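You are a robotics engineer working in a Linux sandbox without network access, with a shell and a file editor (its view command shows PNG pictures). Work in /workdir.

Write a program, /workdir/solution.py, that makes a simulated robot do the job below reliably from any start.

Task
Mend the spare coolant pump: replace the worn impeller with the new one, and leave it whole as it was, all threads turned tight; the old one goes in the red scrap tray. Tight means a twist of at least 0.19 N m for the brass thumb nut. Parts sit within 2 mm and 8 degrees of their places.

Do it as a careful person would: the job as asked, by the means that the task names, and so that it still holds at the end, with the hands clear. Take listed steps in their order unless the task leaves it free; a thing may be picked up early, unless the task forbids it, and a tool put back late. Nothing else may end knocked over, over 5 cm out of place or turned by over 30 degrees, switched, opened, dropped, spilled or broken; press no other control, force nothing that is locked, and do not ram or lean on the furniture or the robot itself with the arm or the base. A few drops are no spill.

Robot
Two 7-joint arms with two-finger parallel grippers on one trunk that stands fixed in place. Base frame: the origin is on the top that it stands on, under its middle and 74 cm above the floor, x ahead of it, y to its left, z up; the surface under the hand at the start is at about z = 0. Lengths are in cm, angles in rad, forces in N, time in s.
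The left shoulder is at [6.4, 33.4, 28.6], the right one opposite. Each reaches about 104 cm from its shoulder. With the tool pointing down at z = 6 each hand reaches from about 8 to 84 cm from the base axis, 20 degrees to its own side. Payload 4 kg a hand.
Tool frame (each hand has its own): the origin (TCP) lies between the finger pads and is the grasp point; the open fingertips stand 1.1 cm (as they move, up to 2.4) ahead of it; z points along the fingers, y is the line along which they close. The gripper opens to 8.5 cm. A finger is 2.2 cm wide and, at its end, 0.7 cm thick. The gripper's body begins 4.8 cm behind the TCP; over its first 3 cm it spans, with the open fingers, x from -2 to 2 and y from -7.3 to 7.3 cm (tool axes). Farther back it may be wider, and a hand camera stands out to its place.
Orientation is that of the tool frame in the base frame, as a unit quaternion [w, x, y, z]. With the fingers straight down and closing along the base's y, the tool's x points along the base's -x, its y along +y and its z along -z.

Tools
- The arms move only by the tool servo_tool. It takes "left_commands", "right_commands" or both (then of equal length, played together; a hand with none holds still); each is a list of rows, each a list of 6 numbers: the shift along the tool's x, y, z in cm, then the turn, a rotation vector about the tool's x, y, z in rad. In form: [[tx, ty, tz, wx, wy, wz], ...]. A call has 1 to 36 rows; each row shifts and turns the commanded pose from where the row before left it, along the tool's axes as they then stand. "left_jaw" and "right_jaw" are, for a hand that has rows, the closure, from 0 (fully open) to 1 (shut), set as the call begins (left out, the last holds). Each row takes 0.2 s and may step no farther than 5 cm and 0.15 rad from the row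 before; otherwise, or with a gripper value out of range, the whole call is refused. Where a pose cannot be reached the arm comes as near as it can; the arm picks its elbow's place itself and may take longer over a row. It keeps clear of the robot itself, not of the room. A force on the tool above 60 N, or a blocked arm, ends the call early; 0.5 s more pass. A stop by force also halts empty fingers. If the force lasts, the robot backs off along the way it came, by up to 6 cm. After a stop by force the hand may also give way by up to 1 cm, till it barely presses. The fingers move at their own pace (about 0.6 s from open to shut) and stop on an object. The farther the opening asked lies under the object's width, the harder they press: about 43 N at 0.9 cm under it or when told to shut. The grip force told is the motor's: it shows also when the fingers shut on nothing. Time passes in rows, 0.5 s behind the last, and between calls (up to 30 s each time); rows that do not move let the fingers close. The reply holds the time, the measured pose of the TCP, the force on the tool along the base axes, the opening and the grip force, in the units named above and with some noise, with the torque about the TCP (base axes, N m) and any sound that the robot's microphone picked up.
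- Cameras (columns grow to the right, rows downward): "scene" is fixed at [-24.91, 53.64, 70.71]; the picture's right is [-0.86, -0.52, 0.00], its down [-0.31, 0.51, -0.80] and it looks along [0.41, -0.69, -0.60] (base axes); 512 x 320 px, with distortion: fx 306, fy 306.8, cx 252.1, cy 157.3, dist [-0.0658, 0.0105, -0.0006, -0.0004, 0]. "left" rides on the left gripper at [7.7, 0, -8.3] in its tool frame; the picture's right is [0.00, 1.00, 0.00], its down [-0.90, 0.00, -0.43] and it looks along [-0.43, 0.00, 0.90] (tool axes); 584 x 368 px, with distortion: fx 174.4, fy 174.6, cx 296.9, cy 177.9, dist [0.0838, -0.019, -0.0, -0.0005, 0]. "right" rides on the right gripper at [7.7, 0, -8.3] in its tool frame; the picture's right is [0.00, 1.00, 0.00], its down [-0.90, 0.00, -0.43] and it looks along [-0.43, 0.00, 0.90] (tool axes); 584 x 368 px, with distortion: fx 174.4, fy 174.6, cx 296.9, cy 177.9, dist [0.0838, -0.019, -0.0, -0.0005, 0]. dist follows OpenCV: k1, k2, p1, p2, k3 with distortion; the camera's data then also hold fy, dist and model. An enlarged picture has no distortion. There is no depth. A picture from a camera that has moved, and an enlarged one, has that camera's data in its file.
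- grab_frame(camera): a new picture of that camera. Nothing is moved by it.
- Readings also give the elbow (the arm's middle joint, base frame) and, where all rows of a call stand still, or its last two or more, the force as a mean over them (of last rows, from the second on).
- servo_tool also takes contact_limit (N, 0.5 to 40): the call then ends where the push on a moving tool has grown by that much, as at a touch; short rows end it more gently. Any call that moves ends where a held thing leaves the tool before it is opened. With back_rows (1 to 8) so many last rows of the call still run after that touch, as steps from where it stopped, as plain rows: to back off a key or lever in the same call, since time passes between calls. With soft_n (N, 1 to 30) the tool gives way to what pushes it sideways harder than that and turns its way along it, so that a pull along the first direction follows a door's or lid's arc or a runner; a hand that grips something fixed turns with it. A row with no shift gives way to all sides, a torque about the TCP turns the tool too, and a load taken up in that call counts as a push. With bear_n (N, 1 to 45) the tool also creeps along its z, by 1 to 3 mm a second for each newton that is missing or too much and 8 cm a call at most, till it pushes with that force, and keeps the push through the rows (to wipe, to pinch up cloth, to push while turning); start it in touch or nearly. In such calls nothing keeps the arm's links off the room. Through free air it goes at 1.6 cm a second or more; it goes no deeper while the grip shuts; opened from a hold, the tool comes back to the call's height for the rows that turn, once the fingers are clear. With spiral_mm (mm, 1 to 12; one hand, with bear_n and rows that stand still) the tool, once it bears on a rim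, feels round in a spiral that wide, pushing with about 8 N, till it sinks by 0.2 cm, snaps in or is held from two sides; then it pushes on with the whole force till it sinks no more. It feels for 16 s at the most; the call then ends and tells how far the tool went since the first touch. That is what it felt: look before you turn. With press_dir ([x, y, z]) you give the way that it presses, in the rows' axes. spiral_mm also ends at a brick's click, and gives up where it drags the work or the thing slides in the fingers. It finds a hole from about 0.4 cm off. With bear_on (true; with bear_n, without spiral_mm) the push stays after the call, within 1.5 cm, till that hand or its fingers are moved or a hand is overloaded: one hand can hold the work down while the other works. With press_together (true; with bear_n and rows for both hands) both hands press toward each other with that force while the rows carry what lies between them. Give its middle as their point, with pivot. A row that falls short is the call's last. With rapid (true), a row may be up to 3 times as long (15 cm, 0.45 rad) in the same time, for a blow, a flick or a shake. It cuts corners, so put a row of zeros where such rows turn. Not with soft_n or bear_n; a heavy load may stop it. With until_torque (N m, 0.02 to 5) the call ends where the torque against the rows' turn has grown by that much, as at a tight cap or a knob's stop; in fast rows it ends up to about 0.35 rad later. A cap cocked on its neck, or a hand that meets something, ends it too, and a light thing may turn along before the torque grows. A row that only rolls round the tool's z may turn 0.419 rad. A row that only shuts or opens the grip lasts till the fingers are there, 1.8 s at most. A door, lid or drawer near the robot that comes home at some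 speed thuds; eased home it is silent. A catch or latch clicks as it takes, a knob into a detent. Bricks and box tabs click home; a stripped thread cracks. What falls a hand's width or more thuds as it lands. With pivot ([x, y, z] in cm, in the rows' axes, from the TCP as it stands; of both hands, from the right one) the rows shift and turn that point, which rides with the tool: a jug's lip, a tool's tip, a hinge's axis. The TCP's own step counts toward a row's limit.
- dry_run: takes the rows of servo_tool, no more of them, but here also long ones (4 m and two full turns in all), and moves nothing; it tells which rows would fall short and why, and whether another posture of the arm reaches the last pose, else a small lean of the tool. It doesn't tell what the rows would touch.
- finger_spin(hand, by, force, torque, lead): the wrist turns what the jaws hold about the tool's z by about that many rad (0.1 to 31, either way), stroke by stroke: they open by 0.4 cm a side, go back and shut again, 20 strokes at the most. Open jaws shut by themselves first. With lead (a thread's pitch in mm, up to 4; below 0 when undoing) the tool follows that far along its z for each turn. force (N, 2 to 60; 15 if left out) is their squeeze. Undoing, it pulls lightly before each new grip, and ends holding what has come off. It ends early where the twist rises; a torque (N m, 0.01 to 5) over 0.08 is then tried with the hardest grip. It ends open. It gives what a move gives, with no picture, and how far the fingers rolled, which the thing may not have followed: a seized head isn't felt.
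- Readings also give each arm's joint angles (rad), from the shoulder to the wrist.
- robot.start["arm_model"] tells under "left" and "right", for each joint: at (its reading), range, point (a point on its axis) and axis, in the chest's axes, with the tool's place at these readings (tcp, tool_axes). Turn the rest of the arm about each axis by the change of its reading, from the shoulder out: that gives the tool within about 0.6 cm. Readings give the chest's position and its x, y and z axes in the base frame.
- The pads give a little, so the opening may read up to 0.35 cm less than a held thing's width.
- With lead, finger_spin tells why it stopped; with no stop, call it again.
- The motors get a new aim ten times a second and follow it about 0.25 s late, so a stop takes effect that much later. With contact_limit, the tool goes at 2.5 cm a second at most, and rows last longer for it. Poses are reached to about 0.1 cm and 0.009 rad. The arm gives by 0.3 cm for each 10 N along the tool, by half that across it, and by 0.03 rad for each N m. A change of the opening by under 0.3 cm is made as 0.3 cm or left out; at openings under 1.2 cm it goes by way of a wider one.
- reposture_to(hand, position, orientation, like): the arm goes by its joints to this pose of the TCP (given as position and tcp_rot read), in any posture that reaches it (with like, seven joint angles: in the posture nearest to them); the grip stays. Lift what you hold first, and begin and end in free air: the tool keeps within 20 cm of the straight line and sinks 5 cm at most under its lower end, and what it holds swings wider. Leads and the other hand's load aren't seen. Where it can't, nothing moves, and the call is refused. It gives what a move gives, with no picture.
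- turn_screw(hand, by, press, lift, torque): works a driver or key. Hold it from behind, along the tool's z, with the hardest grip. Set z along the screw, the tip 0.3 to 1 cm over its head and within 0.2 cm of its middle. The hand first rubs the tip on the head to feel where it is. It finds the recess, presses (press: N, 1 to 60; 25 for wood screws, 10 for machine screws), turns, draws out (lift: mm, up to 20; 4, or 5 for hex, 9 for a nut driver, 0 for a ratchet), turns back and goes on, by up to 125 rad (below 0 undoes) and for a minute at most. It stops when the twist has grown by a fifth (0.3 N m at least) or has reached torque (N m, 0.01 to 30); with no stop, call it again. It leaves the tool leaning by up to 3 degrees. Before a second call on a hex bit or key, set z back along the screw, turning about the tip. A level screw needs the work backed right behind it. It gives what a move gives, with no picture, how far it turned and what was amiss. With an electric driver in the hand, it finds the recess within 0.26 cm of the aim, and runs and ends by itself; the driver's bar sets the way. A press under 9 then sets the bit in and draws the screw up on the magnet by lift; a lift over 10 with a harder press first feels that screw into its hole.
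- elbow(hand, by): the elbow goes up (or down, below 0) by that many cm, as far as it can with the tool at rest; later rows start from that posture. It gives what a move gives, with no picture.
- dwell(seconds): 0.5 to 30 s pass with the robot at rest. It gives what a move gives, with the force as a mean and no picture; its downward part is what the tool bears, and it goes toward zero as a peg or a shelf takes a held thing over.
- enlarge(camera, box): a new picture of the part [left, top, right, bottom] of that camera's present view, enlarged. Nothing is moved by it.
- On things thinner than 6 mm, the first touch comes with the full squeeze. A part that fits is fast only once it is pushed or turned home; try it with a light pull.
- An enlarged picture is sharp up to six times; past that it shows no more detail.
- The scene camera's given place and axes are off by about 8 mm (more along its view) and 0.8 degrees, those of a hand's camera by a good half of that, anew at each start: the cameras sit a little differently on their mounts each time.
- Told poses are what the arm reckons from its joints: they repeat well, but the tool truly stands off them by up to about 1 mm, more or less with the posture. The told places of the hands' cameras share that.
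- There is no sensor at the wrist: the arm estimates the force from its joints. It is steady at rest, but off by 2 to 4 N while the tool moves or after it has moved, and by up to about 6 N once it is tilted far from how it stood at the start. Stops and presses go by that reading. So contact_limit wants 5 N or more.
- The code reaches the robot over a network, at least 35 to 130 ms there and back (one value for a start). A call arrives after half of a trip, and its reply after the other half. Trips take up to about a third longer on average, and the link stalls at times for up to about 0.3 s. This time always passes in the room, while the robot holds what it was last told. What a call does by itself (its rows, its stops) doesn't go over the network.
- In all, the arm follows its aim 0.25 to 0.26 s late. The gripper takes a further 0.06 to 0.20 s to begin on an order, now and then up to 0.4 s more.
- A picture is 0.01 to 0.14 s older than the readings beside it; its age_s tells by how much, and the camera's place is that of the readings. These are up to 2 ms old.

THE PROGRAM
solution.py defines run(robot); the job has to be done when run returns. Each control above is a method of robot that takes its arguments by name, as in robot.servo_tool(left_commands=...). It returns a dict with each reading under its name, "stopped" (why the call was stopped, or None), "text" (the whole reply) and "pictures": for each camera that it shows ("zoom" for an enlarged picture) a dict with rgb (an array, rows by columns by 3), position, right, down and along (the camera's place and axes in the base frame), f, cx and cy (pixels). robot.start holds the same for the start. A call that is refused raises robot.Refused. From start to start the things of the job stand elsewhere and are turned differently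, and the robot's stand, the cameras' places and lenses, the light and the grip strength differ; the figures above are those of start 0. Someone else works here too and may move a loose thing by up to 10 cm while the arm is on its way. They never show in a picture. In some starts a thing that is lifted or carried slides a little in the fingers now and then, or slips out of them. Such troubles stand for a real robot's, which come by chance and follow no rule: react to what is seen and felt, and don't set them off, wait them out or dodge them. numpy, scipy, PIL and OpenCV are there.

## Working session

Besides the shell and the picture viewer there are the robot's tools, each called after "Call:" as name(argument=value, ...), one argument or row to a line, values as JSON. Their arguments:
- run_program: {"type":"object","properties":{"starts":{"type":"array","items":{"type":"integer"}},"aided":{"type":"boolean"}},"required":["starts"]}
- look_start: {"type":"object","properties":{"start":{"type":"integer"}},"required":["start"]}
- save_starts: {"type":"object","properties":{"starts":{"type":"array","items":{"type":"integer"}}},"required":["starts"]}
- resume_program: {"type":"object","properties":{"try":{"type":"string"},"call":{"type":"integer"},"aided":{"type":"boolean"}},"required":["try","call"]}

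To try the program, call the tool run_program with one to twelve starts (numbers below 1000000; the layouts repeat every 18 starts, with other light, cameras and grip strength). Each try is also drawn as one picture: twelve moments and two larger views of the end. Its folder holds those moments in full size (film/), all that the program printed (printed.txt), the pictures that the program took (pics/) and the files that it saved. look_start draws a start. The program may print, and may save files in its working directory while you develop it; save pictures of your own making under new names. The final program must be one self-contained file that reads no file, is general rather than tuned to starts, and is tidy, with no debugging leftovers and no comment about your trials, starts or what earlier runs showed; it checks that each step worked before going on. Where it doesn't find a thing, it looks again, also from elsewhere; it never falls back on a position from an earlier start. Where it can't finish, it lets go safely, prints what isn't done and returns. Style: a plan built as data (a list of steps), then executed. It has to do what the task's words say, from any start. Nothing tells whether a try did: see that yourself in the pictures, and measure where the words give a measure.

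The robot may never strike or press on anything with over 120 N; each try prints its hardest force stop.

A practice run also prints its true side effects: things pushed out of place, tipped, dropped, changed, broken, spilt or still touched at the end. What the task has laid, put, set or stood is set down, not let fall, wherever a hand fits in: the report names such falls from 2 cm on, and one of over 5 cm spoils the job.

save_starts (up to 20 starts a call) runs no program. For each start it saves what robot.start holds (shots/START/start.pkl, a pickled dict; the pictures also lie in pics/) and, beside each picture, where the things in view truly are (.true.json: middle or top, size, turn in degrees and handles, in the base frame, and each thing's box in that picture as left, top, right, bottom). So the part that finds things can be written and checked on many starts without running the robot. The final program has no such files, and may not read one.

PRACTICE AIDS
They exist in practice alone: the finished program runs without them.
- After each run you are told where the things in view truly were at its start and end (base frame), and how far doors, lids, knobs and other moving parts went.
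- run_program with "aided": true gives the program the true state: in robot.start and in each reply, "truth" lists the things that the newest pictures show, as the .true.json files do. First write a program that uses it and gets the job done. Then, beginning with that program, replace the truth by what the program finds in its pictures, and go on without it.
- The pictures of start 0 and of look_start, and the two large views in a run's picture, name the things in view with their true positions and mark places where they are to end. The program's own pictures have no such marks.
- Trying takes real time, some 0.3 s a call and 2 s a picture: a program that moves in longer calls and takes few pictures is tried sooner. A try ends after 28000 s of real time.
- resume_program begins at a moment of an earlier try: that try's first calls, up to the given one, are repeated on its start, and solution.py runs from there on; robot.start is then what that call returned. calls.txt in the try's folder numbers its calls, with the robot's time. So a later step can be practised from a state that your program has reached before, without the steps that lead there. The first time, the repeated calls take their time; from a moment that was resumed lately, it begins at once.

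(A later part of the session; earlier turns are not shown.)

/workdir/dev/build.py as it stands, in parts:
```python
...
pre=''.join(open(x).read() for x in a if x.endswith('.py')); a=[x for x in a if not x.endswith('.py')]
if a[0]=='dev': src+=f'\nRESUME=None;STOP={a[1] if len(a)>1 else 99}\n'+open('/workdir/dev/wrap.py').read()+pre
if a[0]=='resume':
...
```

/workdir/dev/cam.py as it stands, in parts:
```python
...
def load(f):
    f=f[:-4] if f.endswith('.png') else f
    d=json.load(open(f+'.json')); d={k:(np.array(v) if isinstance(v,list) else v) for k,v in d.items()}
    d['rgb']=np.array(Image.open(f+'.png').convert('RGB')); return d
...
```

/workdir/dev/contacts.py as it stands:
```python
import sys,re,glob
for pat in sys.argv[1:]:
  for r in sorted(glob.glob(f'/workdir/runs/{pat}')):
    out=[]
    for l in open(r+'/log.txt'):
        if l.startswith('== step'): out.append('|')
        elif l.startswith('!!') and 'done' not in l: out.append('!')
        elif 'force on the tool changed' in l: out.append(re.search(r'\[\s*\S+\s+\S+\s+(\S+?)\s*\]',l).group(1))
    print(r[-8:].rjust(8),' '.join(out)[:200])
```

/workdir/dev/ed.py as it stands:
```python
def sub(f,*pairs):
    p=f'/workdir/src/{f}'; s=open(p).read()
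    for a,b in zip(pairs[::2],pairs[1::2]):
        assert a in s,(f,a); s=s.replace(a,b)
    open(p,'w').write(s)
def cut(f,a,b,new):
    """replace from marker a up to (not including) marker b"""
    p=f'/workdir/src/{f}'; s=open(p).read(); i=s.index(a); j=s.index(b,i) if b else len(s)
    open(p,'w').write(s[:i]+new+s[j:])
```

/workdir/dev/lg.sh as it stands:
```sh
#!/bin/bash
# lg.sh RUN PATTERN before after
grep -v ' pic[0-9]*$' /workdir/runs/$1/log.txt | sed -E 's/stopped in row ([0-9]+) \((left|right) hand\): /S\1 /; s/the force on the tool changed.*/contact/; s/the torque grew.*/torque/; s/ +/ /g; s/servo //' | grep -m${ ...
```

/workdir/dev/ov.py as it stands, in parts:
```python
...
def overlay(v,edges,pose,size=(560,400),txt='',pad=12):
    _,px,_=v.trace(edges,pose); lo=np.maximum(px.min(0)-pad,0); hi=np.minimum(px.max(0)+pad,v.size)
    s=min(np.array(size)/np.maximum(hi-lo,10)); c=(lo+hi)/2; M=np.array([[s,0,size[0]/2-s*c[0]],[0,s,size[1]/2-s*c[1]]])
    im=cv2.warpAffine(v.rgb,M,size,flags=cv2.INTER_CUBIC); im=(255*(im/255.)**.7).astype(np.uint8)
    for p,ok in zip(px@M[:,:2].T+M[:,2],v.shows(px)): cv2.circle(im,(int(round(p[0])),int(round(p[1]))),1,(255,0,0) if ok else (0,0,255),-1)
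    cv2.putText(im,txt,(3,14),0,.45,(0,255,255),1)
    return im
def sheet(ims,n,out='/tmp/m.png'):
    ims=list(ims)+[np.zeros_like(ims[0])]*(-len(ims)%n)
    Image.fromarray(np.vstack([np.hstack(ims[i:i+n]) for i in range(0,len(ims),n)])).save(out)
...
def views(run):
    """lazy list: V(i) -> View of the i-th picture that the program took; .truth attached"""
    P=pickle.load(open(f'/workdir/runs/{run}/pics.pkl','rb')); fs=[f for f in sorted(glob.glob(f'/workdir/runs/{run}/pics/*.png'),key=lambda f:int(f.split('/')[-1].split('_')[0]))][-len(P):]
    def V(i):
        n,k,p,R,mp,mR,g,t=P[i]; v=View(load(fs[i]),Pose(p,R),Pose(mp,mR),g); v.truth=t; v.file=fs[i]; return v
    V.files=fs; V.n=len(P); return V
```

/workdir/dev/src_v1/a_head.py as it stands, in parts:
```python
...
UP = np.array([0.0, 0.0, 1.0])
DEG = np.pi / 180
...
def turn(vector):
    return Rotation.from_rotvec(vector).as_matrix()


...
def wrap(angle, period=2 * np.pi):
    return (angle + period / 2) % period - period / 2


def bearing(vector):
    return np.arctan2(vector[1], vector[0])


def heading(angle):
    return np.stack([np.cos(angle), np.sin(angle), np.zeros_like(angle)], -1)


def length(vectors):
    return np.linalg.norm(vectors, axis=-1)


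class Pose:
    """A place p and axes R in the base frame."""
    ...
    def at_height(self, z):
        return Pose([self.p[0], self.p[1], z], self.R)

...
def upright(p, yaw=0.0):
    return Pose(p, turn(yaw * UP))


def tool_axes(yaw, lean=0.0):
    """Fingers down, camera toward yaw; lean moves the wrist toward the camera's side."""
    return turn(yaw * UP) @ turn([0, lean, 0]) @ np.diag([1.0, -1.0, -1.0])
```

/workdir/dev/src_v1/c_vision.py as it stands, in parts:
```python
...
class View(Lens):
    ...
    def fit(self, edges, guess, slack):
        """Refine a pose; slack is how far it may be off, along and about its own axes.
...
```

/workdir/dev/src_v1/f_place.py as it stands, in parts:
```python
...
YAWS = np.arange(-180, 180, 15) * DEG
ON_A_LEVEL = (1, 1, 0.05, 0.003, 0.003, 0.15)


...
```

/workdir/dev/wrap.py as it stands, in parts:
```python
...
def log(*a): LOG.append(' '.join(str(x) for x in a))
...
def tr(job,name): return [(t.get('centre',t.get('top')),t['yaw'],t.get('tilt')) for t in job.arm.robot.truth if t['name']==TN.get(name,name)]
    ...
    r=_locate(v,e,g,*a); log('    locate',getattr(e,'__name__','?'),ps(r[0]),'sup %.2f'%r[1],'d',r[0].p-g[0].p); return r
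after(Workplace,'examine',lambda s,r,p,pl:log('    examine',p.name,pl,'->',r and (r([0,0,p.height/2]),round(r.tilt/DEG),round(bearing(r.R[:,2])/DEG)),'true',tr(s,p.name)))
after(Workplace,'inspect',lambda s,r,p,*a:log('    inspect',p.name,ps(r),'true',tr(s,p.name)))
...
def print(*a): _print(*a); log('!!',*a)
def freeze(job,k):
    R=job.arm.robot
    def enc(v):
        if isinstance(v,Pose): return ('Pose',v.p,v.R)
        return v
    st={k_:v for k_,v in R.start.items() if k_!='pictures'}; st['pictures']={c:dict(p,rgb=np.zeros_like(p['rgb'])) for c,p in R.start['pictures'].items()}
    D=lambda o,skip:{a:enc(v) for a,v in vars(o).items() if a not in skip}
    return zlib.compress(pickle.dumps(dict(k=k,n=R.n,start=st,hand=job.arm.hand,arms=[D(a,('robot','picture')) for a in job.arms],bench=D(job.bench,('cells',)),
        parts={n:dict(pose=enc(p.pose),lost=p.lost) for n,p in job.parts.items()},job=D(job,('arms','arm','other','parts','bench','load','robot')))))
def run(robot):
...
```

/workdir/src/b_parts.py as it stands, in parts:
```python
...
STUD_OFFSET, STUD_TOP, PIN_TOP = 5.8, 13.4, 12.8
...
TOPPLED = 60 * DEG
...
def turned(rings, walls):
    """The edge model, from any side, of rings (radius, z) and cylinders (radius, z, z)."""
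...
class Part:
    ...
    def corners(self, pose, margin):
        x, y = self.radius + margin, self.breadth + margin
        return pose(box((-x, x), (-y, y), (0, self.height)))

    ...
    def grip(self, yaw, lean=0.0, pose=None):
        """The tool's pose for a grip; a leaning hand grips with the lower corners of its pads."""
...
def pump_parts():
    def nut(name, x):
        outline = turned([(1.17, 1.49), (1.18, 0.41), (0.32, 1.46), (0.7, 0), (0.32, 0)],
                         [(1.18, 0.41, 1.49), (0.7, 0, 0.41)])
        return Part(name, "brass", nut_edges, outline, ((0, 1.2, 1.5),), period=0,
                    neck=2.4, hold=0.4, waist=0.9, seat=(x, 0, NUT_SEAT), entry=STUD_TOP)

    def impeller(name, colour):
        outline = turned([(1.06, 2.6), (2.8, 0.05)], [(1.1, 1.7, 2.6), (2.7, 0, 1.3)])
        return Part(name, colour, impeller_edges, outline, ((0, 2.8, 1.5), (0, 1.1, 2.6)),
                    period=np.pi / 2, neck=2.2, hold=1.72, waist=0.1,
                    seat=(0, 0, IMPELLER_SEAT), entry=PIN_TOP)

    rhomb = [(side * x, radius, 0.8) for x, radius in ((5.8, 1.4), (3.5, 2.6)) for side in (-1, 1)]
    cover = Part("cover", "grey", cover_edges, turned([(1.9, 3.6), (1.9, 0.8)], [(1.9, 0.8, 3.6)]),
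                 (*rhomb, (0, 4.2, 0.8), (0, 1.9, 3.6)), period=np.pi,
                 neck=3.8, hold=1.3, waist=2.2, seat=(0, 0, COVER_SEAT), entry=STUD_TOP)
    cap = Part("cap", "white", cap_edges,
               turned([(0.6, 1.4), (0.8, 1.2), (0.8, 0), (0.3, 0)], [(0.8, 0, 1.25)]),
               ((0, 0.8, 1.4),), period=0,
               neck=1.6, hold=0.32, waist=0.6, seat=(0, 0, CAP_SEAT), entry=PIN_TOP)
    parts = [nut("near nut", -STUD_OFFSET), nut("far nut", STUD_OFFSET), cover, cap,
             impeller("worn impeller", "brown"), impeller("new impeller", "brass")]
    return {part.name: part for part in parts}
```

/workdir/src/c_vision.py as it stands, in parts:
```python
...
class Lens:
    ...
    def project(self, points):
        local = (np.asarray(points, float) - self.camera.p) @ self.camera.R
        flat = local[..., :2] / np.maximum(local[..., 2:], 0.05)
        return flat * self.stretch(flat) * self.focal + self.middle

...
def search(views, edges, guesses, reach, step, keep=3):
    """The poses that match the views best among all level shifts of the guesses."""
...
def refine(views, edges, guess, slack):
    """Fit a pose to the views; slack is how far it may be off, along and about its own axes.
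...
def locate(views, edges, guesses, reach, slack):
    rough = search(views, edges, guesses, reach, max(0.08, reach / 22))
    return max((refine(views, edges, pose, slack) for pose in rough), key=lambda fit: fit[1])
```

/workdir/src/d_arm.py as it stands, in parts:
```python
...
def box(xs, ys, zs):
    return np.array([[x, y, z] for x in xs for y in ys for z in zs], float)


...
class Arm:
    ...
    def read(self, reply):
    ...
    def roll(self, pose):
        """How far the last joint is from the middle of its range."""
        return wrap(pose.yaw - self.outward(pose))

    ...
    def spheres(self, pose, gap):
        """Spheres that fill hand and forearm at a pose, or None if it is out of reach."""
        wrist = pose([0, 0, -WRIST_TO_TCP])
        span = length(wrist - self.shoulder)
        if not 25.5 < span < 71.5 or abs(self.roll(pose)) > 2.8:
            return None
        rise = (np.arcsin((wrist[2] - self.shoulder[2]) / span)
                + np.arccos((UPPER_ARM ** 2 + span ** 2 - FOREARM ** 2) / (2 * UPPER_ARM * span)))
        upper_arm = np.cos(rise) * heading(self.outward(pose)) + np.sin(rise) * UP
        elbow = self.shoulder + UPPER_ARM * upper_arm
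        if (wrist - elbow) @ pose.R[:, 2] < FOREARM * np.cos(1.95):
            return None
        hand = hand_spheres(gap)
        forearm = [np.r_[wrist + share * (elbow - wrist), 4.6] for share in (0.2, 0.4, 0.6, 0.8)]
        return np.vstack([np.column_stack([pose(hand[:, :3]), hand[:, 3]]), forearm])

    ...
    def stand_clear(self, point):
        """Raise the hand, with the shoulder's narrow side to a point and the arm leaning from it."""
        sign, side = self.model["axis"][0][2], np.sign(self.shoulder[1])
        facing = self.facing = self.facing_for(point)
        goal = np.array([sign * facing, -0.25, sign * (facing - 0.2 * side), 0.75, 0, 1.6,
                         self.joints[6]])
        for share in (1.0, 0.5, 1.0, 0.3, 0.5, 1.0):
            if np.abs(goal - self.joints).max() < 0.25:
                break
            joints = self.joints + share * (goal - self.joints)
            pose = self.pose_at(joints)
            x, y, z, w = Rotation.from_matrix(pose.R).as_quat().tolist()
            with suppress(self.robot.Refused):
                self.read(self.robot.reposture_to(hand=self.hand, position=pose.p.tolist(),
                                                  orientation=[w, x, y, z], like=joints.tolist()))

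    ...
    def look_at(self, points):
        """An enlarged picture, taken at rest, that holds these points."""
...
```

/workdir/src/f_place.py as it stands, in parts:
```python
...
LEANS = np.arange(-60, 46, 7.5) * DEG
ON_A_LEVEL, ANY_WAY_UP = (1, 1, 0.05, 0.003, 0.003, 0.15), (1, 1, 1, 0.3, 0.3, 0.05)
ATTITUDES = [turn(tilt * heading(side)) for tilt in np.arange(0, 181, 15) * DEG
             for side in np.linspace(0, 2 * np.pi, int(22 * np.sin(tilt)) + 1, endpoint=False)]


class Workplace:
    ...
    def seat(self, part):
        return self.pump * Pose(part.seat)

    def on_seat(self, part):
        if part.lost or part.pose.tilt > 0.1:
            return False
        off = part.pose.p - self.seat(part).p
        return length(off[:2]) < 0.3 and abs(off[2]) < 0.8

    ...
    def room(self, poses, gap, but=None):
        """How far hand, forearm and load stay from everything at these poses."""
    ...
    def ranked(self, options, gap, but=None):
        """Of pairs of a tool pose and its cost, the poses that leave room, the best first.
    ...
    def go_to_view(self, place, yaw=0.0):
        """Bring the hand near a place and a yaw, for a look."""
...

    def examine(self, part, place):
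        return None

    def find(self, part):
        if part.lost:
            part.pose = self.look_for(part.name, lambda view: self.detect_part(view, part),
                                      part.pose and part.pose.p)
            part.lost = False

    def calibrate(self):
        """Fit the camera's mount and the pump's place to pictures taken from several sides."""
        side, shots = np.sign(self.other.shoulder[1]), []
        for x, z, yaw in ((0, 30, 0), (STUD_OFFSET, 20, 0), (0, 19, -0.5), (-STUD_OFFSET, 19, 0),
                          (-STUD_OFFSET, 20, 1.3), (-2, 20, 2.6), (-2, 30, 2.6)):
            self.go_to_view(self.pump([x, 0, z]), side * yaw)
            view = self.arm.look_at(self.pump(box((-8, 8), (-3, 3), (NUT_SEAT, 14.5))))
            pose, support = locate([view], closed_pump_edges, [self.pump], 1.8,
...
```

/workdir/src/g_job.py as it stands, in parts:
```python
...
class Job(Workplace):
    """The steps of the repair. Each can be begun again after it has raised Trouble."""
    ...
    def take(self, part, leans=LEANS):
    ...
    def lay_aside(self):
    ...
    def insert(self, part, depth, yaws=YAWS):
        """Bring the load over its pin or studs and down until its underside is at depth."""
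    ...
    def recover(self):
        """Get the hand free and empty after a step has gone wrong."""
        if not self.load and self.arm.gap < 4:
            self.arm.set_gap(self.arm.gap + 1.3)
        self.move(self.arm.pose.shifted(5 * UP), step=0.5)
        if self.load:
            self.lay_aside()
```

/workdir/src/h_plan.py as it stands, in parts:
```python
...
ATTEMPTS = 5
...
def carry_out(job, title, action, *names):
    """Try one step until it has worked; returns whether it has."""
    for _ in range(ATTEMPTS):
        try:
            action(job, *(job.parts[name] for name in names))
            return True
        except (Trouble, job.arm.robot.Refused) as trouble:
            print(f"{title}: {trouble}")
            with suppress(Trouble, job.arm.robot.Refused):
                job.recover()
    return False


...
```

```bash
cd /workdir && W=200 dev/lg.sh 029_start4 '#17[67]' 0 70 | sed 's/left hand would fall short//' | awk '/ dry /{d++; if(d>3) next} !/ dry /{d=0} {print}' | cut -c1-170
```

```text
 #177 t361.1 l 7 [19.87 -0.01 35.97] y-0.2 t0.3 F [1.3 0.8 0.9] g 3.48 0 e70 
 #178 t363.3 repos r 0 [ 53.18 -49.57 65.45] y-158.8 t39.7 F [-1.7 -1.6 -1. ] g 8.51 0 e69 
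 #179 t364.4 l 1 [19.9 0.02 35.96] y-0.2 t0.2 F [1.3 0.8 0.9] g 4.81 0 e70 
 #180 t367.0 l 10 [19.91 -0.05 40.95] y-0.2 t0.3 F [0.7 0.9 0.2] g 4.81 0 e70 
 #182 t371.7 l 19 [ 22.44 -19.69 6.56] y-90.1 t52.7 F [ 1.7 -0.2 3.2] g 2.89 0 e56 
 locate cap_edges [ 22.47 -21.02 0.04] y-60.4 t0.0 sup 0.98 d [0. 0.06 0.04]
 inspect cap [ 22.47 -21.02 0. ] y-60.4 t0.0 true [([22.5, -21.1, 0.7], -60.0, 0)]
 #185 t375.5 l 9 [ 22.45 -19.68 2.63] y-90.0 t52.6 F [2.7 0.4 1.8] g 2.89 0 e52 
 #186 t376.8 l 1 [ 22.45 -19.67 2.62] y-89.9 t52.6 F [2.8 0.3 1.8] g 1.55 41 e52 
 #187 t378.0 l 3 [ 22.42 -19.7 3.57] y-89.9 t52.6 F [ 2.7 -0.7 0.4] g 1.55 41 e54 
 #189 t386.9 l 36 [39.02 1.85 21.08] y19.2 t29.6 F [ 1.9 -0.3 -0.7] g 1.55 42 e62 
 #190 t388.5 l 5 [40.64 3.91 14.16] y29.9 t37.4 F [0.9 0.2 0.2] g 1.55 42 e58 
 #192 t389.9 l 3 [40.71 3.91 6.2 ] y29.9 t37.4 F [-0.6 -0.1 0.7] g 1.55 42 e54 
 #193 t391.4 l 1 [40.7 3.95 3.94] y29.9 t37.4 F [ 1.4 -0.1 1.1] g 1.55 42 e53 
 #194 t394.2 l 13 [40.66 3.99 2.58] y29.5 t37.6 F [0.3 0.5 0.5] g 1.55 42 e52 ['S11 contact
 #195 t395.2 l 1 [40.67 3.98 2.57] y29.4 t37.6 F [ 0.6 0.1 -0.2] g 2.89 0 e52 
 #196 t396.5 l 3 [40.66 3.95 6.61] y29.5 t37.6 F [ 0.4 0.6 -1.3] g 2.89 0 e54 
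 #198 t400.3 l 14 [38.94 3.12 27.22] y0.0 t0.1 F [ 1.3 -0.8 -0.2] g 2.89 0 e68 
 #203 t404.1 l 7 [40.53 3.76 8.69] y-0.0 t0.2 F [0.3 0. 1.4] g 2.89 0 e63 
 #207 t411.4 l 25 [40.49 3.73 8.61] y-119.9 t0.2 F [ 1.1 -0.8 1.1] g 2.89 0 e62 
 #211 t417.2 l 19 [39.59 3.3 6.71] y-151.0 t37.6 F [ 2.2 -1.1 4.1] g 2.89 0 e59 
 #212 t419.6 l 9 [39.65 3.3 2.76] y-151.0 t37.5 F [ 0.6 -1.5 2.7] g 2.89 0 e56 
 #213 t420.7 l 1 [39.64 3.31 2.75] y-151.0 t37.5 F [ 0.7 -1.4 2.7] g 1.55 42 e56 
 #214 t421.9 l 3 [39.63 3.31 3.84] y-151.0 t37.5 F [0.7 0.4 2.2] g 1.55 42 e57 
 #215 dry 24 : row 22, 23, 24 (row 22: the arm would meet the other arm; short by 0.3 cm and 0.035 rad; another posture of the arm reaches the last pose)
 #216 dry 19 : row 18, 19 (row 18: the arm would meet the other arm; short by 7.3 cm and 0.0 rad; another posture of the arm reaches the last pose)
 #217 dry 18 : row 17, 18 (row 17: the arm would meet the other arm; short by 7.1 cm and 0.0 rad; another posture of the arm reaches the last pose)
 #220 t431.1 l 36 [ 31.13 -13.42 21.1 ] y-43.3 t26.6 F [1.6 0.2 1. ] g 1.55 42 e68 
 #221 t435.2 l 15 [ 22.07 -24.06 13.76] y-0.3 t52.7 F [ 2.2 -1.1 2.2] g 1.55 42 e53 
 #223 t436.6 l 3 [ 21.95 -24.01 5.77] y-0.5 t52.6 F [ 2. -0.3 5.6] g 1.55 42 e48 
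 #224 t438.1 l 1 [ 21.95 -23.95 3.5 ] y-0.3 t52.3 F [ 0.6 -1.5 3.8] g 1.55 41 e47 
 #225 t440.8 l 14 [ 21.87 -24. 2.37] y-0.2 t52.6 F [ 0.9 -0.7 4.9] g 1.55 42 e46 ['S10 contact
 #226 t442.0 l 1 [ 21.87 -24. 2.36] y-0.2 t52.6 F [ 0.8 -1. 4.2] g 2.96 0 e46 
 #227 t443.2 l 3 [ 21.87 -23.98 6.34] y-0.1 t52.5 F [ 2.9 -1.1 1.5] g 2.96 0 e49 
 #228 dry 5 : row 1, 2, 3, 4, 5 (row 1: the arm would meet the other arm; short by 6.9 cm and 0.0 rad; another posture of the arm reaches the last pose)
 #229 dry 6 : row 1, 2, 3, 4, 5, 6 (row 1: the arm would meet the other arm; short by 6.9 cm and 0.0 rad; another posture of the arm reaches the last pose)
 #230 dry 6 : row 1, 2, 3, 4, 5, 6 (row 1: the arm would meet the other arm; short by 6.9 cm and 0.0 rad; another posture of the arm reaches the last pose)
 #234 t447.9 l 15 [ 24.01 -24.12 27.36] y-0.1 t0.2 F [ 1.7 -0.3 0. ] g 2.96 0 e59 
 #239 t452.4 l 10 [ 23.7 -24.04 8.81] y30.1 t0.1 F [ 1.5 -0.3 0.5] g 2.96 0 e55 
 #243 t460.6 l 29 [ 23.62 -23.98 8.73] y-120.0 t0.3 F [ 2.3 -0.9 1.1] g 2.96 0 e52 
 #247 t467.3 l 22 [20.06 -0.06 36.1 ] y-0.1 t0.4 F [ 2. -0.3 -0.6] g 2.96 0 e70 
 #248 t471.4 repos r 0 [ 39.92 -48.01 78.22] y-150.0 t55.9 F [-2.2 -0.1 -0.6] g 8.51 0 e70 
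 #250 t476.6 l 22 [ 16.25 -25.17 8.04] y-119.8 t52.7 F [1.4 1.3 0.4] g 3.55 0 e45 
 locate impeller_edges [ 15.64 -26.23 -0.02] y-76.6 t0.0 sup 0.75 d [-0.03 0.03 -0.02]
 inspect new impeller [ 15.64 -26.23 0. ] y-76.6 t0.0 true [([15.6, -26.3, 1.3], 104.0, 0)]
 #253 t480.5 l 9 [ 16.31 -25.18 4. ] y-119.7 t52.5 F [1.2 0.3 0.7] g 3.55 0 e43 
 #254 t481.7 l 1 [ 16.28 -25.16 4. ] y-120.0 t52.5 F [0.3 0.7 1.2] g 2.18 42 e43 
 #255 t482.9 l 3 [ 16.38 -25.16 4.99] y-119.9 t52.4 F [ 1.2 1.2 -0.2] g 2.18 42 e44 
 #257 t491.8 l 36 [41.65 6. 20.91] y-53.2 t2.7 F [ 2.5 0.2 -1.5] g 2.18 42 e63 
 #258 t496.6 l 17 [40.34 5.67 20.32] y-0.9 t36.9 F [ 1.5 -0.1 -1.1] g 2.18 42 e54 ['the left forearm leant on something, up to 39 N', 'hardest press of base, trunk or arm
 #259 t499.3 l 10 [40.3 5.73 25.31] y-0.9 t37.0 F [ 1. 1.7 -1.8] g 2.18 42 e55 ['hardest press of base, trunk or arm so far: 32 N', 'stops so far: 1']
 #261 t502.5 l 3 [40.24 5.9 17.27] y-0.8 t37.1 F [ 2.2 0. -2.3] g 2.18 42 e53 ['the left forearm leant on something, up to 68 N', 'hardest press of base, trunk or arm so 
!! )
 ~~~~~~~^^^^^
 File "solution.py", line 1552, in prelude
 _print('trouble',name,t); job.__dict__.pop('grips',None); job.recover()
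 ~~~~~~~~~~~^^
 File "solution.py", line 1405, in recover
 self.lay_aside()
 ~~~~~~~~~~~~~~^^
 File "solution.py", line 1155, in lay_aside
 goal = self.go_above(self.ranked(options, part.opening), 12)
 File "solution.py", line 869, in go_above
 raise Trouble("the arm did not get where it was sent")
<run_path>.Trouble: the arm did not get where it was sent
```

View /workdir/runs/029_start4/film.png

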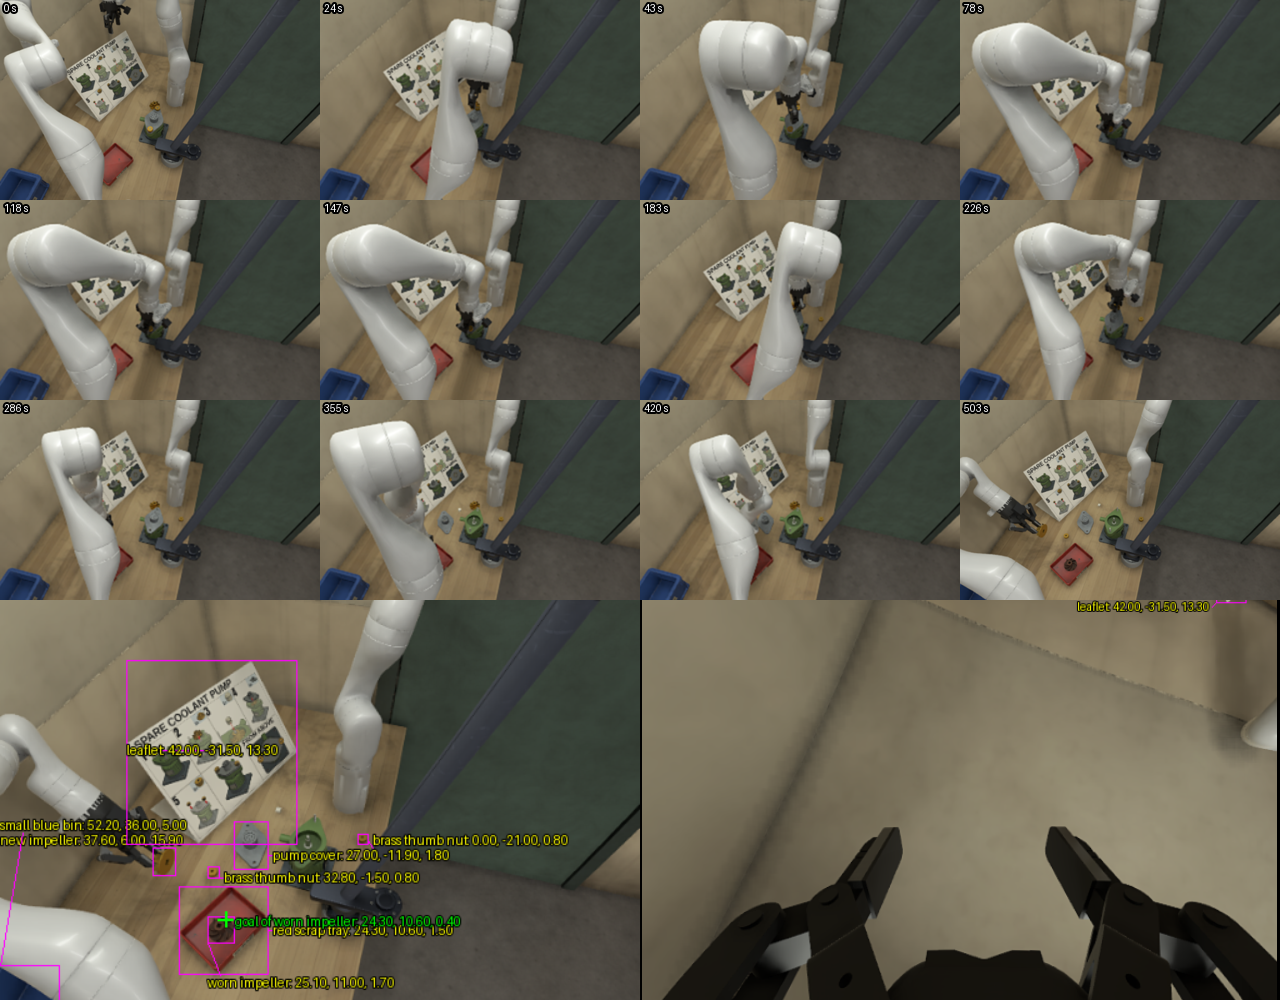

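```bash
cd /workdir
cat > /tmp/a.py <<'E'
exec(open('/workdir/dev/ov.py').read())
V=views('029_start4'); ims=[]
for j in (1,4,5,6,9,10):
    v=V(j); im=v.rgb if 'zoom' in v.file else v.rgb[120:200,233:360]
    im=cv2.resize(im,(480,300),interpolation=cv2.INTER_CUBIC); cv2.putText(im,f'{j}',(3,14),0,.45,(0,255,255),1); ims.append(im)
sheet(ims,3)
E
python3 /tmp/a.py
```

```text
(no output)
```

View /tmp/m.png

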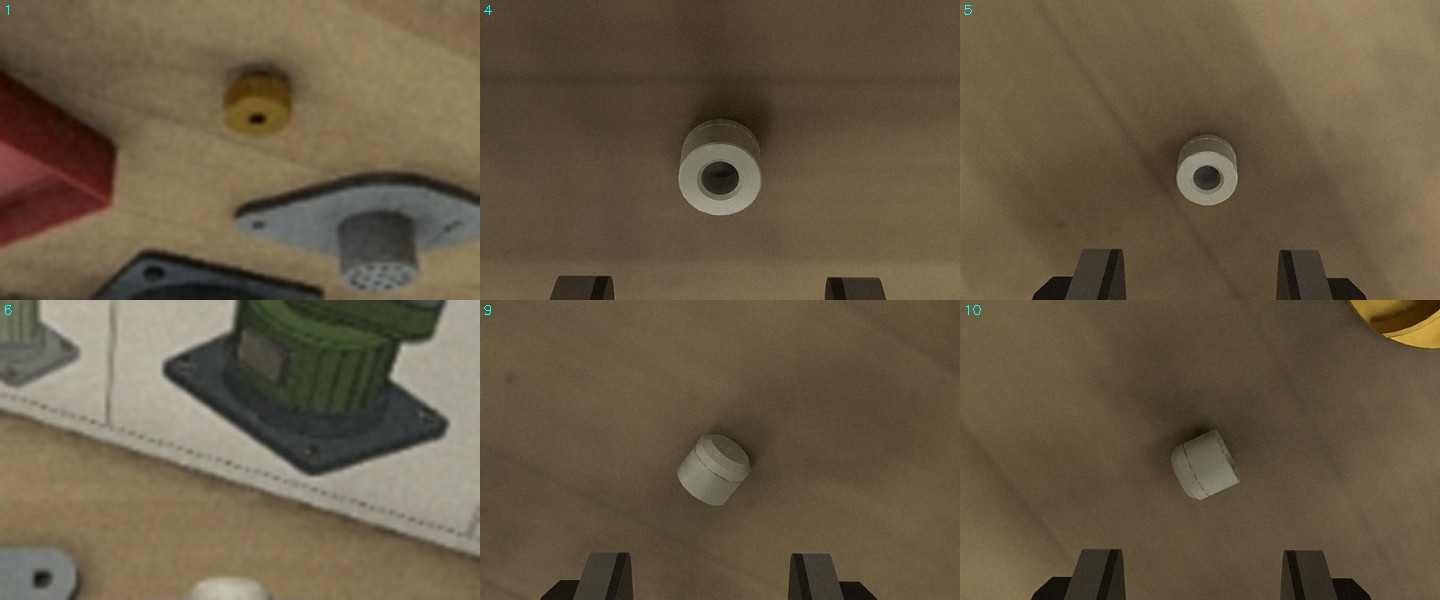

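```bash
cd /workdir && cat > /tmp/e.py <<'E'
import sys; sys.path.insert(0,'/workdir/dev')
from ed import *
sub('b_parts.py','(0.8, 0), (0.3, 0)]','(0.8, 0), (0.45, 0)]')
sub('d_arm.py','''        if not 25.5 < span < 71.5 or abs(self.roll(pose)) > 2.8:
            return None
''','''        off_the_walls = -22 < wrist[0] < 50 and abs(wrist[1]) < 52
        if not (25.5 < span < 71.5 and off_the_walls and abs(self.roll(pose)) < 2.8):
            return None
''','0.75, 0, 1.6,','0.65, 0, 1.9,')
cut('f_place.py','    def examine(','    def find(','''    def examine(self, part, place):
        """The pose of a part that may lie any way up near a place, or None if it is not there."""
        slope = self.arm.pose(self.arm.mount.p) - place
        heights = np.arange(-1.6, 2.5, 0.4) if place[2] > 5 else np.arange(0, 1.3 + part.radius, 0.4)
        middles = place + np.outer(heights, slope / slope[2])
        frame = (middles[:, None] + (part.radius + 1) * box((-1, 1), (-1, 1), [0])).reshape(-1, 3)
        if any_way_up([self.arm.look_at(frame)], part, middles[1::3])[1] < 0.5:
            return None
        views = []
        for swing in (0, -1.6 * np.sign(self.arm.roll(self.arm.pose))):
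            self.go_to_view(place + 9 * UP, self.arm.pose.yaw + swing)
            views.append(self.arm.look_at(frame))
        pose, support = any_way_up(views, part, middles)
        return pose if support > 0.55 else None

''')
open('/workdir/src/c_vision.py','a').write('''

def any_way_up(views, part, middles):
    """Locate a part in any attitude, with its middle near one of these places."""
    attitudes = [turn(tilt * heading(side)) for tilt in np.arange(0, 181, 15) * DEG
                 for side in np.linspace(0, 2 * np.pi, int(22 * np.sin(tilt)) + 2)[1:]]
    guesses = [Pose(middle - axes[:, 2] * part.height / 2, axes)
               for axes in attitudes for middle in middles]
    reach, slack = 0.5 + 0.4 * part.radius, (1, 1, 1, 0.3, 0.3, 0.05)
    fits = [refine(views, part.outline, pose, slack)
            for pose in search(views, part.outline, guesses, reach, reach / 8, keep=20)]
    pose, _ = max(fits, key=lambda fit: fit[1])
    if part.period and pose.tilt < TOPPLED:
        guesses = [pose * upright([0, 0, 0], yaw) for yaw in np.arange(0, part.period, 0.04)]
        pose, _ = locate(views, part.edges, guesses, 0.16, slack)
        return refine(views, part.edges, pose, slack)
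    return refine(views, part.outline, pose, slack)
''')
sub('f_place.py','''ON_A_LEVEL, ANY_WAY_UP = (1, 1, 0.05, 0.003, 0.003, 0.15), (1, 1, 1, 0.3, 0.3, 0.05)
ATTITUDES = [turn(tilt * heading(side)) for tilt in np.arange(0, 181, 15) * DEG
             for side in np.linspace(0, 2 * np.pi, int(22 * np.sin(tilt)) + 1, endpoint=False)]
''','''ON_A_LEVEL = (1, 1, 0.05, 0.003, 0.003, 0.15)
''')
E
python3 /tmp/e.py; cat > dev/t_any.py <<'E'
exec(open('/workdir/dev/ov.py').read())
import time
TN={'near nut':'brass thumb nut','far nut':'brass thumb nut','cover':'pump cover','cap':'white shaft cap'}
P=pump_parts(); rng=np.random.default_rng(1)
def test(run,ids,name,near=None,size=(300,220)):
    V=views(run); vs=[V(i) for i in ids]; part=P[name]
    Ts=[t for v in vs for t in v.truth if t['name']==TN.get(name,name)]
    T=min(Ts,key=lambda t:length(vs[0].project(np.array(t['centre']))-vs[0].size/2)); c=np.array(T['centre'])
    place=c+rng.normal(0,.2,3)*[1,1,0]; sl=vs[0].camera.p-place; sl/=sl[2]
    place=place+sl*((PIN_TOP if c[2]>5 else part.height/3)-place[2])
    heights = np.arange(-1.6, 2.5, 0.4) if place[2] > 5 else np.arange(0, 1.3 + part.radius, 0.4)
    m=place+np.outer(heights,sl); t=time.time()
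    pose,s=any_way_up(vs,part,m if len(vs)>1 else m[1::3])
    print(run,ids,name,'err',np.round(pose([0,0,part.height/2])-c,2),'tilt %.0f/%d sup %.2f  %.1fs'%(pose.tilt/DEG,T['tilt'],s,time.time()-t))
    e=part.edges if part.period and pose.tilt<TOPPLED else part.outline
    return [overlay(v,e,pose,size,f'{i} {s:.2f}') for i,v in zip(ids,vs)]
E
cat > /tmp/a.py <<'E'
exec(open('/workdir/dev/t_any.py').read())
ims=[]
for a in (('029_start4',(4,5),'cap'),('029_start4',(3,),'cap'),('029_start4',(9,10),'cap'),('029_start4',(8,),'cap'),('028_start8',(22,25),'worn impeller'),('028_start8',(22,),'worn impeller'),('028_start10',(32,),'cap')): ims+=test(*a)
sheet(ims,5)
E
python3 /tmp/a.py
```

```text
029_start4 (4, 5) cap err [-0.05  0.02  0.03] tilt 179/180 sup 0.89  6.6s
029_start4 (3,) cap err [-0.12  0.05 -0.09] tilt 179/180 sup 0.77  1.2s
029_start4 (9, 10) cap err [ 0.   -0.01 -0.02] tilt 86/86 sup 0.82  6.4s
029_start4 (8,) cap err [-0.   -0.02 -0.08] tilt 86/86 sup 0.83  1.2s
028_start8 (22, 25) worn impeller err [-0.05  0.06  0.1 ] tilt 26/27 sup 0.89  13.2s
028_start8 (22,) worn impeller err [-0.1   0.01 -0.03] tilt 27/27 sup 0.91  2.9s
028_start10 (32,) cap err [ 0.26 -0.05  0.85] tilt 99/100 sup 0.84  2.4s
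```

View /tmp/m.png

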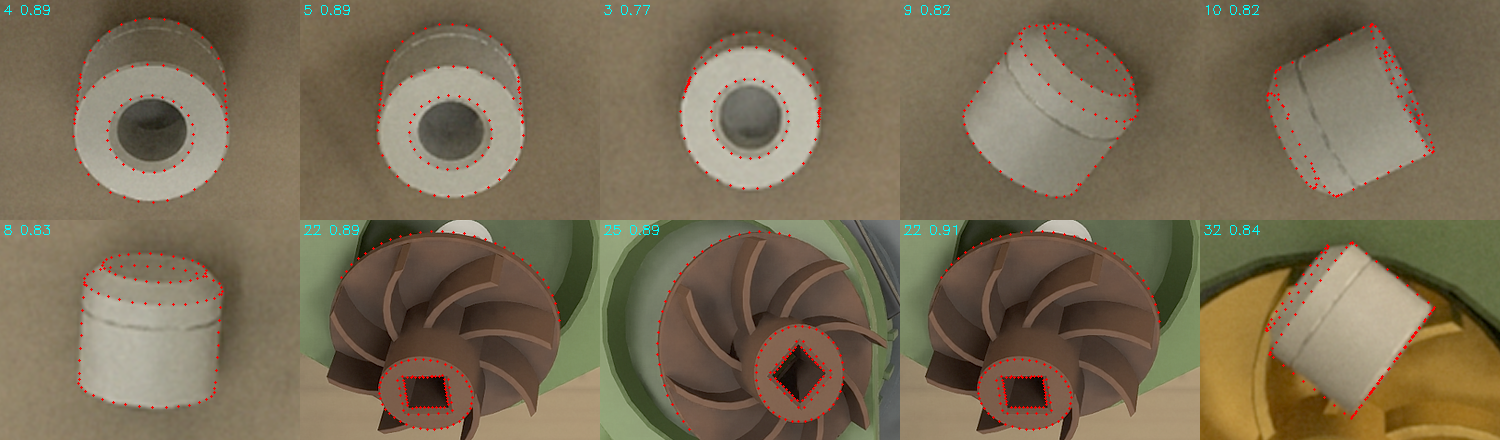

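```bash
cd /workdir && cat > /tmp/e.py <<'E'
import sys; sys.path.insert(0,'/workdir/dev')
from ed import *
sub('b_parts.py','(0.8, 0), (0.45, 0)], [(0.8, 0, 1.25)]','(0.8, 0), (0.36, 0.03)], [(0.8, 0, 1.25)]')
sub('f_place.py','''                                      part.pose and part.pose.p)
            part.lost = False
''','''                                      part.pose and part.pose.p)
            part.lost = False
        if part.tumbled and self.on_seat(part):
            part.pose, part.tumbled = self.seat(part).at_height(part.pose.p[2]), False
        elif part.tumbled and part.pose.tilt < 0.12 and part.pose.p[2] < 0.22:
            part.pose, part.tumbled = upright(part.pose.at_height(0).p, part.pose.yaw), False
''')
sub('h_plan.py','for _ in range(ATTEMPTS):','for job.failures in range(ATTEMPTS):')
s=open('/workdir/dev/wrap.py').read().replace('lost=p.lost)','lost=p.lost,tumbled=p.tumbled)').replace("'load','robot')","'load','robot','dice')")
s=s.replace("r and (r([0,0,p.height/2]),round(r.tilt/DEG),round(bearing(r.R[:,2])/DEG))","r and f'{r([0,0,p.height/2])} t{r.tilt/DEG:.0f} b{bearing(r.R[:,2])/DEG:.0f}'")
open('/workdir/dev/wrap.py','w').write(s)
E
python3 /tmp/e.py && cat > dev/p3.py <<'E'

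def prelude(job):
    """tip parts over on purpose, then right them"""
    for name in NAMES:
        part=job.parts[name]
        try:
            for pick,drop in ((-52.5,37.5),(37.5,-52.5)):
                if part.pose.tilt>2.5: break
                if part.tumbled:
                    gs=[(part.grip(bearing(part.pose.R[:,2])+np.pi,37.5*DEG),0)]; job.grips=lambda p,l:job.ranked(gs,p.opening,p)
                job.take(part,(pick*DEG,)); part.tumbled=True; job.__dict__.pop('grips',None)
                job.righted=lambda:tool_axes(0,drop*DEG)@job.held.R
                job.easy_to_take=lambda p,pose:drop<0 or job.room([p.grip(bearing(pose.R[:,2])+np.pi,37.5*DEG,pose)],p.opening)>2
                job.lay_aside(); job.find(part); log('## tipped',name)
        except Trouble as t:
            print('tipping trouble',name,t)
        for k in ('grips','righted','easy_to_take'): job.__dict__.pop(k,None)
        if job.load: job.recover()
        print(name,'righted:',carry_out(job,'right',Job.put_on_bench,name))
_let=Job.let_go
def let_go(s):
    s.arm.look_at(s.load.corners(s.arm.pose*s.held,1.0)); P=s.arm.pose*s.held
    log('    release',s.load.name,P([0,0,s.load.height/2]),'t%.0f'%(P.tilt/DEG),'true',tr(s,s.load.name)); _let(s)
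Job.let_go=let_go
NAMES=('far nut','cap','new impeller')
E
python3 dev/build.py resume 028_start4 6 6 dev/p3.py
```

```text
call 175
```

Call:
resume_program(
  try="runs/028_start4",
  call=175,
  aided=true,
)

```text
start 4: the program ran to its end; ended at 896 s after 405 calls; force stops 0; side effects: none; picture: runs/030_start4/film.png
truly, at the start (base frame, cm): new impeller middle [15.6, -26.3, 1.3], turned 104.0 degrees; pump cover middle [11.2, -10.0, 12.7], turned -90.0 degrees; brass thumb nut middle [11.2, -4.2, 12.5], turned -90.0 degrees; brass thumb nut middle [11.2, -15.8, 12.5], turned -90.0 degrees; red scrap tray top [24.3, 10.6, 0.4], turned -114.0 degrees; leaflet middle [42.0, -31.5, 13.3], turned -110.0 degrees
truly, at the end (base frame, cm): new impeller middle [22.3, -26.9, 1.3], turned -138.0 degrees; pump cover middle [27.0, -11.9, 1.8], turned -60.0 degrees; white shaft cap middle [43.6, 1.5, 0.7], turned 36.0 degrees; brass thumb nut middle [0.0, -21.0, 0.8], turned 22.0 degrees; brass thumb nut middle [35.9, 4.5, 0.8], turned -146.0 degrees; worn impeller middle [25.1, 11.0, 1.7], turned -90.0 degrees; red scrap tray top [24.3, 10.6, 0.4], turned -114.0 degrees; leaflet middle [42.0, -31.5, 13.3], turned -110.0 degrees; red scrap tray middle [24.3, 10.6, 1.5], turned -114.0 degrees
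far nut righted: True
right: the fingers did not get down round the cap
cap righted: True
tipping trouble new impeller the arm finds no way there
new impeller righted: True
done
```

```bash
cd /workdir && grep -E 'examine|release|##|!!' runs/030_start4/log.txt | sed -E 's/ +/ /g; s/\(\[0.0, -21.0, 0.8\], 22.0, 0\),? ?//' | cut -c1-170; W=150 dev/lg.sh 030_start4 'did not get down' 2 0; cat > /tmp/a.py <<'E'
exec(open('/workdir/dev/t_any.py').read())
import re
L=open('/workdir/runs/030_start4/log.txt').read().split('\n'); V=views('030_start4'); ims=[]; last=[]
for l in L:
    m=re.search(r'pic(\d+)$',l)
    if m: last.append(int(m.group(1)))
    if 'examine far' in l and 'None' not in l and len(ims)<6: ims+=test('030_start4',last[-2:],'far nut',size=(250,200))
for l in L:
    m=re.search(r'pic(\d+)$',l)
    if m: k=int(m.group(1))
    if 'release' in l and len(ims)<18: im=cv2.resize(V(k).rgb,(250,200)); cv2.putText(im,str(k),(3,14),0,.45,(0,255,255),1); ims.append(im)
sheet(ims,6)
E
python3 /tmp/a.py
```

```text
 release far nut [37.5 2.98 1.31] t90 true [([37.5, 3.0, 1.3], 151.0, 90)]
 examine far nut [37.82 2.9 0.5 ] -> [38.04 2.98 1.62] t168 b-155 true [([37.9, 2.8, 1.3], 150.0, 90)]
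## tipped far nut
 release far nut [32.97 -3. 1.18] t90 true [([33.1, -2.6, 1.3], -96.0, 142)]
 examine far nut [33.58 -3.04 0.5 ] -> [33.56 -3.01 0.38] t15 b-69 true [([33.6, -3.2, 0.8], -87.0, 180)]
 release far nut [35.99 4.53 0.58] t10 true [([36.0, 4.6, 0.9], -146.0, 169)]
 examine far nut [35.92 4.66 0.5 ] -> [35.97 4.5 0.47] t2 b133 true [([35.9, 4.5, 0.8], -146.0, 180)]
!! far nut righted: True
 release cap [38.96 10.52 1.31] t90 true [([38.9, 10.5, 1.2], 150.0, 90)]
 examine cap [39.7 12.12 0.47] -> [39.83 12.02 0.72] t180 b-85 true [([39.8, 12.1, 0.7], -155.0, 180)]
## tipped cap
!! right: the fingers did not get down round the cap
 examine cap [39.63 12.07 0.47] -> [39.79 12.05 0.71] t180 b167 true [([39.8, 12.1, 0.7], -155.0, 180)]
 release cap [34.52 -3.03 1.35] t90 true [([34.5, -3.0, 1.3], 150.0, 90)]
 examine cap [33.81 -3.35 0.47] -> [33.99 -3.35 0.8 ] t85 b61 true [([34.0, -3.4, 0.8], 148.0, 86)]
 release cap [43.48 1.49 1.42] t0 true [([43.4, 1.5, 1.4], 29.0, 2)]
 examine cap [43.49 1.6 0.47] -> [43.6 1.51 0.77] t1 b109 true [([43.6, 1.5, 0.7], 36.0, 0)]
!! cap righted: True
 release new impeller [33.02 -3.05 2.81] t90 true [([33.0, -3.0, 2.8], -28.0, 92)]
 examine new impeller [33.27 -3.03 0.87] -> [33.58 -2.86 2.46] t104 b69 true [([33.6, -2.9, 2.5], -14.0, 101)]
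## tipped new impeller
!! tipping trouble new impeller the arm finds no way there
 release new impeller [ 22.54 -27.08 2.62] t0 true [([22.5, -27.0, 2.6], -136.0, 3)]
 examine new impeller [ 22.57 -26.87 0.87] -> [ 22.31 -26.95 1.34] t1 b-81 true [([22.3, -26.9, 1.3], -138.0, 0)]
!! new impeller righted: True
!! done
 #328 t611.0 l 4 [40.26 13.04 6.77] y65.4 t44.9 F [2. 0.5 0.3] g 2.89 0 e38 
 #329 t612.9 l 9 [40.26 13.03 5.05] y65.7 t44.2 F [ 2.1 -0.4 0.4] g 2.89 0 e38 ['S6 contact
!! right: the fingers did not get down round the cap
030_start4 [5, 6] far nut err [0.01 0.03 0.06] tilt 89/90 sup 0.62  9.8s
030_start4 [11, 12] far nut err [ 0.02 -0.   -0.32] tilt 11/180 sup 0.72  9.7s
030_start4 [17, 18] far nut err [ 0.06 -0.01 -0.32] tilt 2/180 sup 0.79  9.5s
```

View /tmp/m.png

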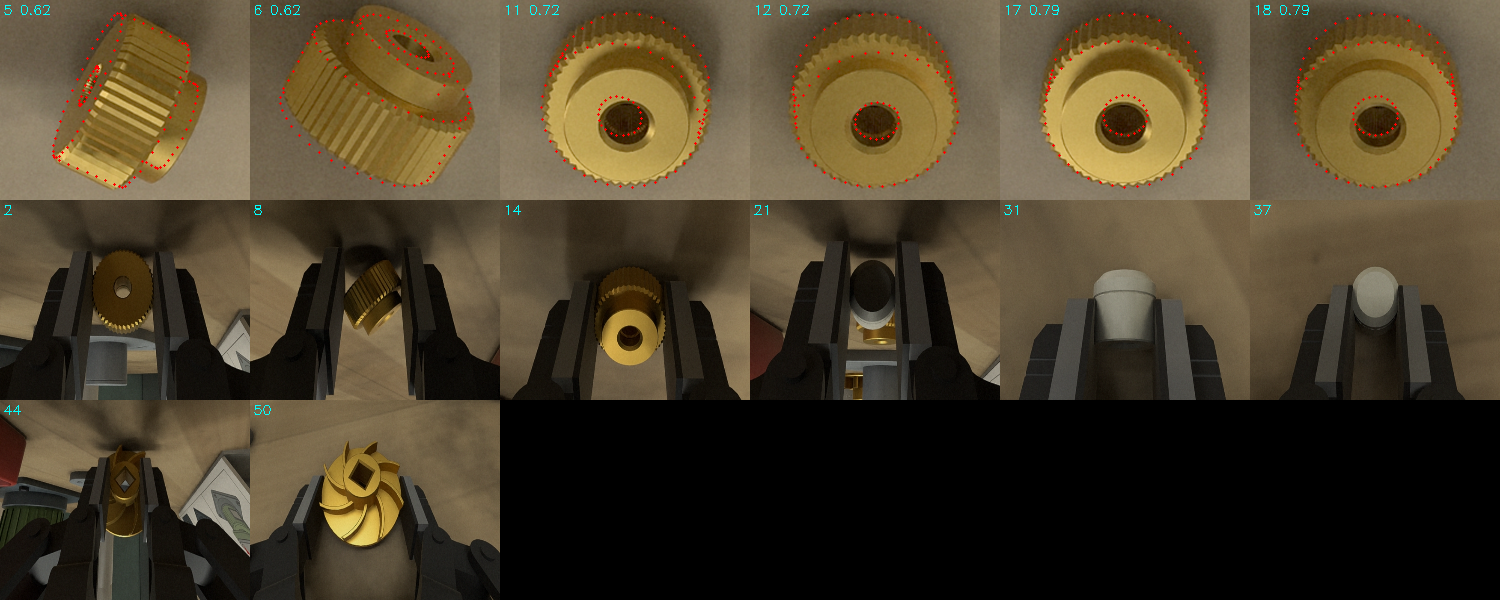

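```bash
cd /workdir
grep '#329 ' runs/030_start4/log.txt | cut -c80-400; grep -m1 '^ *329' runs/030_start4/calls.txt | cut -c1-300; cat > /tmp/a.py <<'E'
exec(open('/workdir/dev/t_any.py').read())
V=views('030_start4'); sets=[[V(5),V(6)],[V(11),V(12)],[V(17),V(18)]]
part=P['far nut']; 
starts=[any_way_up(sets[0],part,np.array([[37.9,2.8,1.25]]))[0]]+[Pose([x,y,1.5],np.diag([1.,-1,-1])) for x,y in((33.6,-3.2),(35.95,4.5))]
def model(x): return turned([(1.17,1.49),(x[0],x[1]),(0.32,1.46),(x[2],0.02),(x[3],0.03)],[(1.18,x[1],1.49),(x[2],0,x[1])])
def ev(x):
    out=[]
    for vs,p in zip(sets,starts):
        p,_=refine(vs,model(x),p,(1,1,1,.3,.3,.05)); out.append(refine(vs,model(x),p,(1,1,1,.3,.3,.05)))
    return out
for z in (.41,.46,.5,.54):
    print(z,[np.round([s for _,s in ev((1.17,z,r,.33))],2).tolist() for r in (.84,.87,.9)])
x=(1.17,.5,.87,.33); ims=[]
for vs,(p,s) in zip(sets,ev(x)):
    print(p([0,0,.75]),round(p.tilt/DEG)); ims+=[overlay(v,model(x),p,(250,200)) for v in vs]
sheet(ims,6)
E
python3 /tmp/a.py
```

```text
89 0 e38 ['stopped in row 6 (left hand): the force on the tool changed by as much as was asked; the commanded pose now li']
329 612.9 s servo_tool
0.41 [[0.57, 0.72, 0.71], [0.55, 0.82, 0.82], [0.58, 0.83, 0.83]]
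0.46 [[0.56, 0.71, 0.73], [0.56, 0.78, 0.76], [0.58, 0.8, 0.79]]
0.5 [[0.55, 0.7, 0.75], [0.57, 0.74, 0.75], [0.57, 0.74, 0.76]]
0.54 [[0.58, 0.69, 0.73], [0.54, 0.75, 0.73], [0.55, 0.77, 0.78]]
[37.842  3.023  1.222] 166
[33.639 -3.192  0.811] 178
[35.949  4.548  0.841] 177
```

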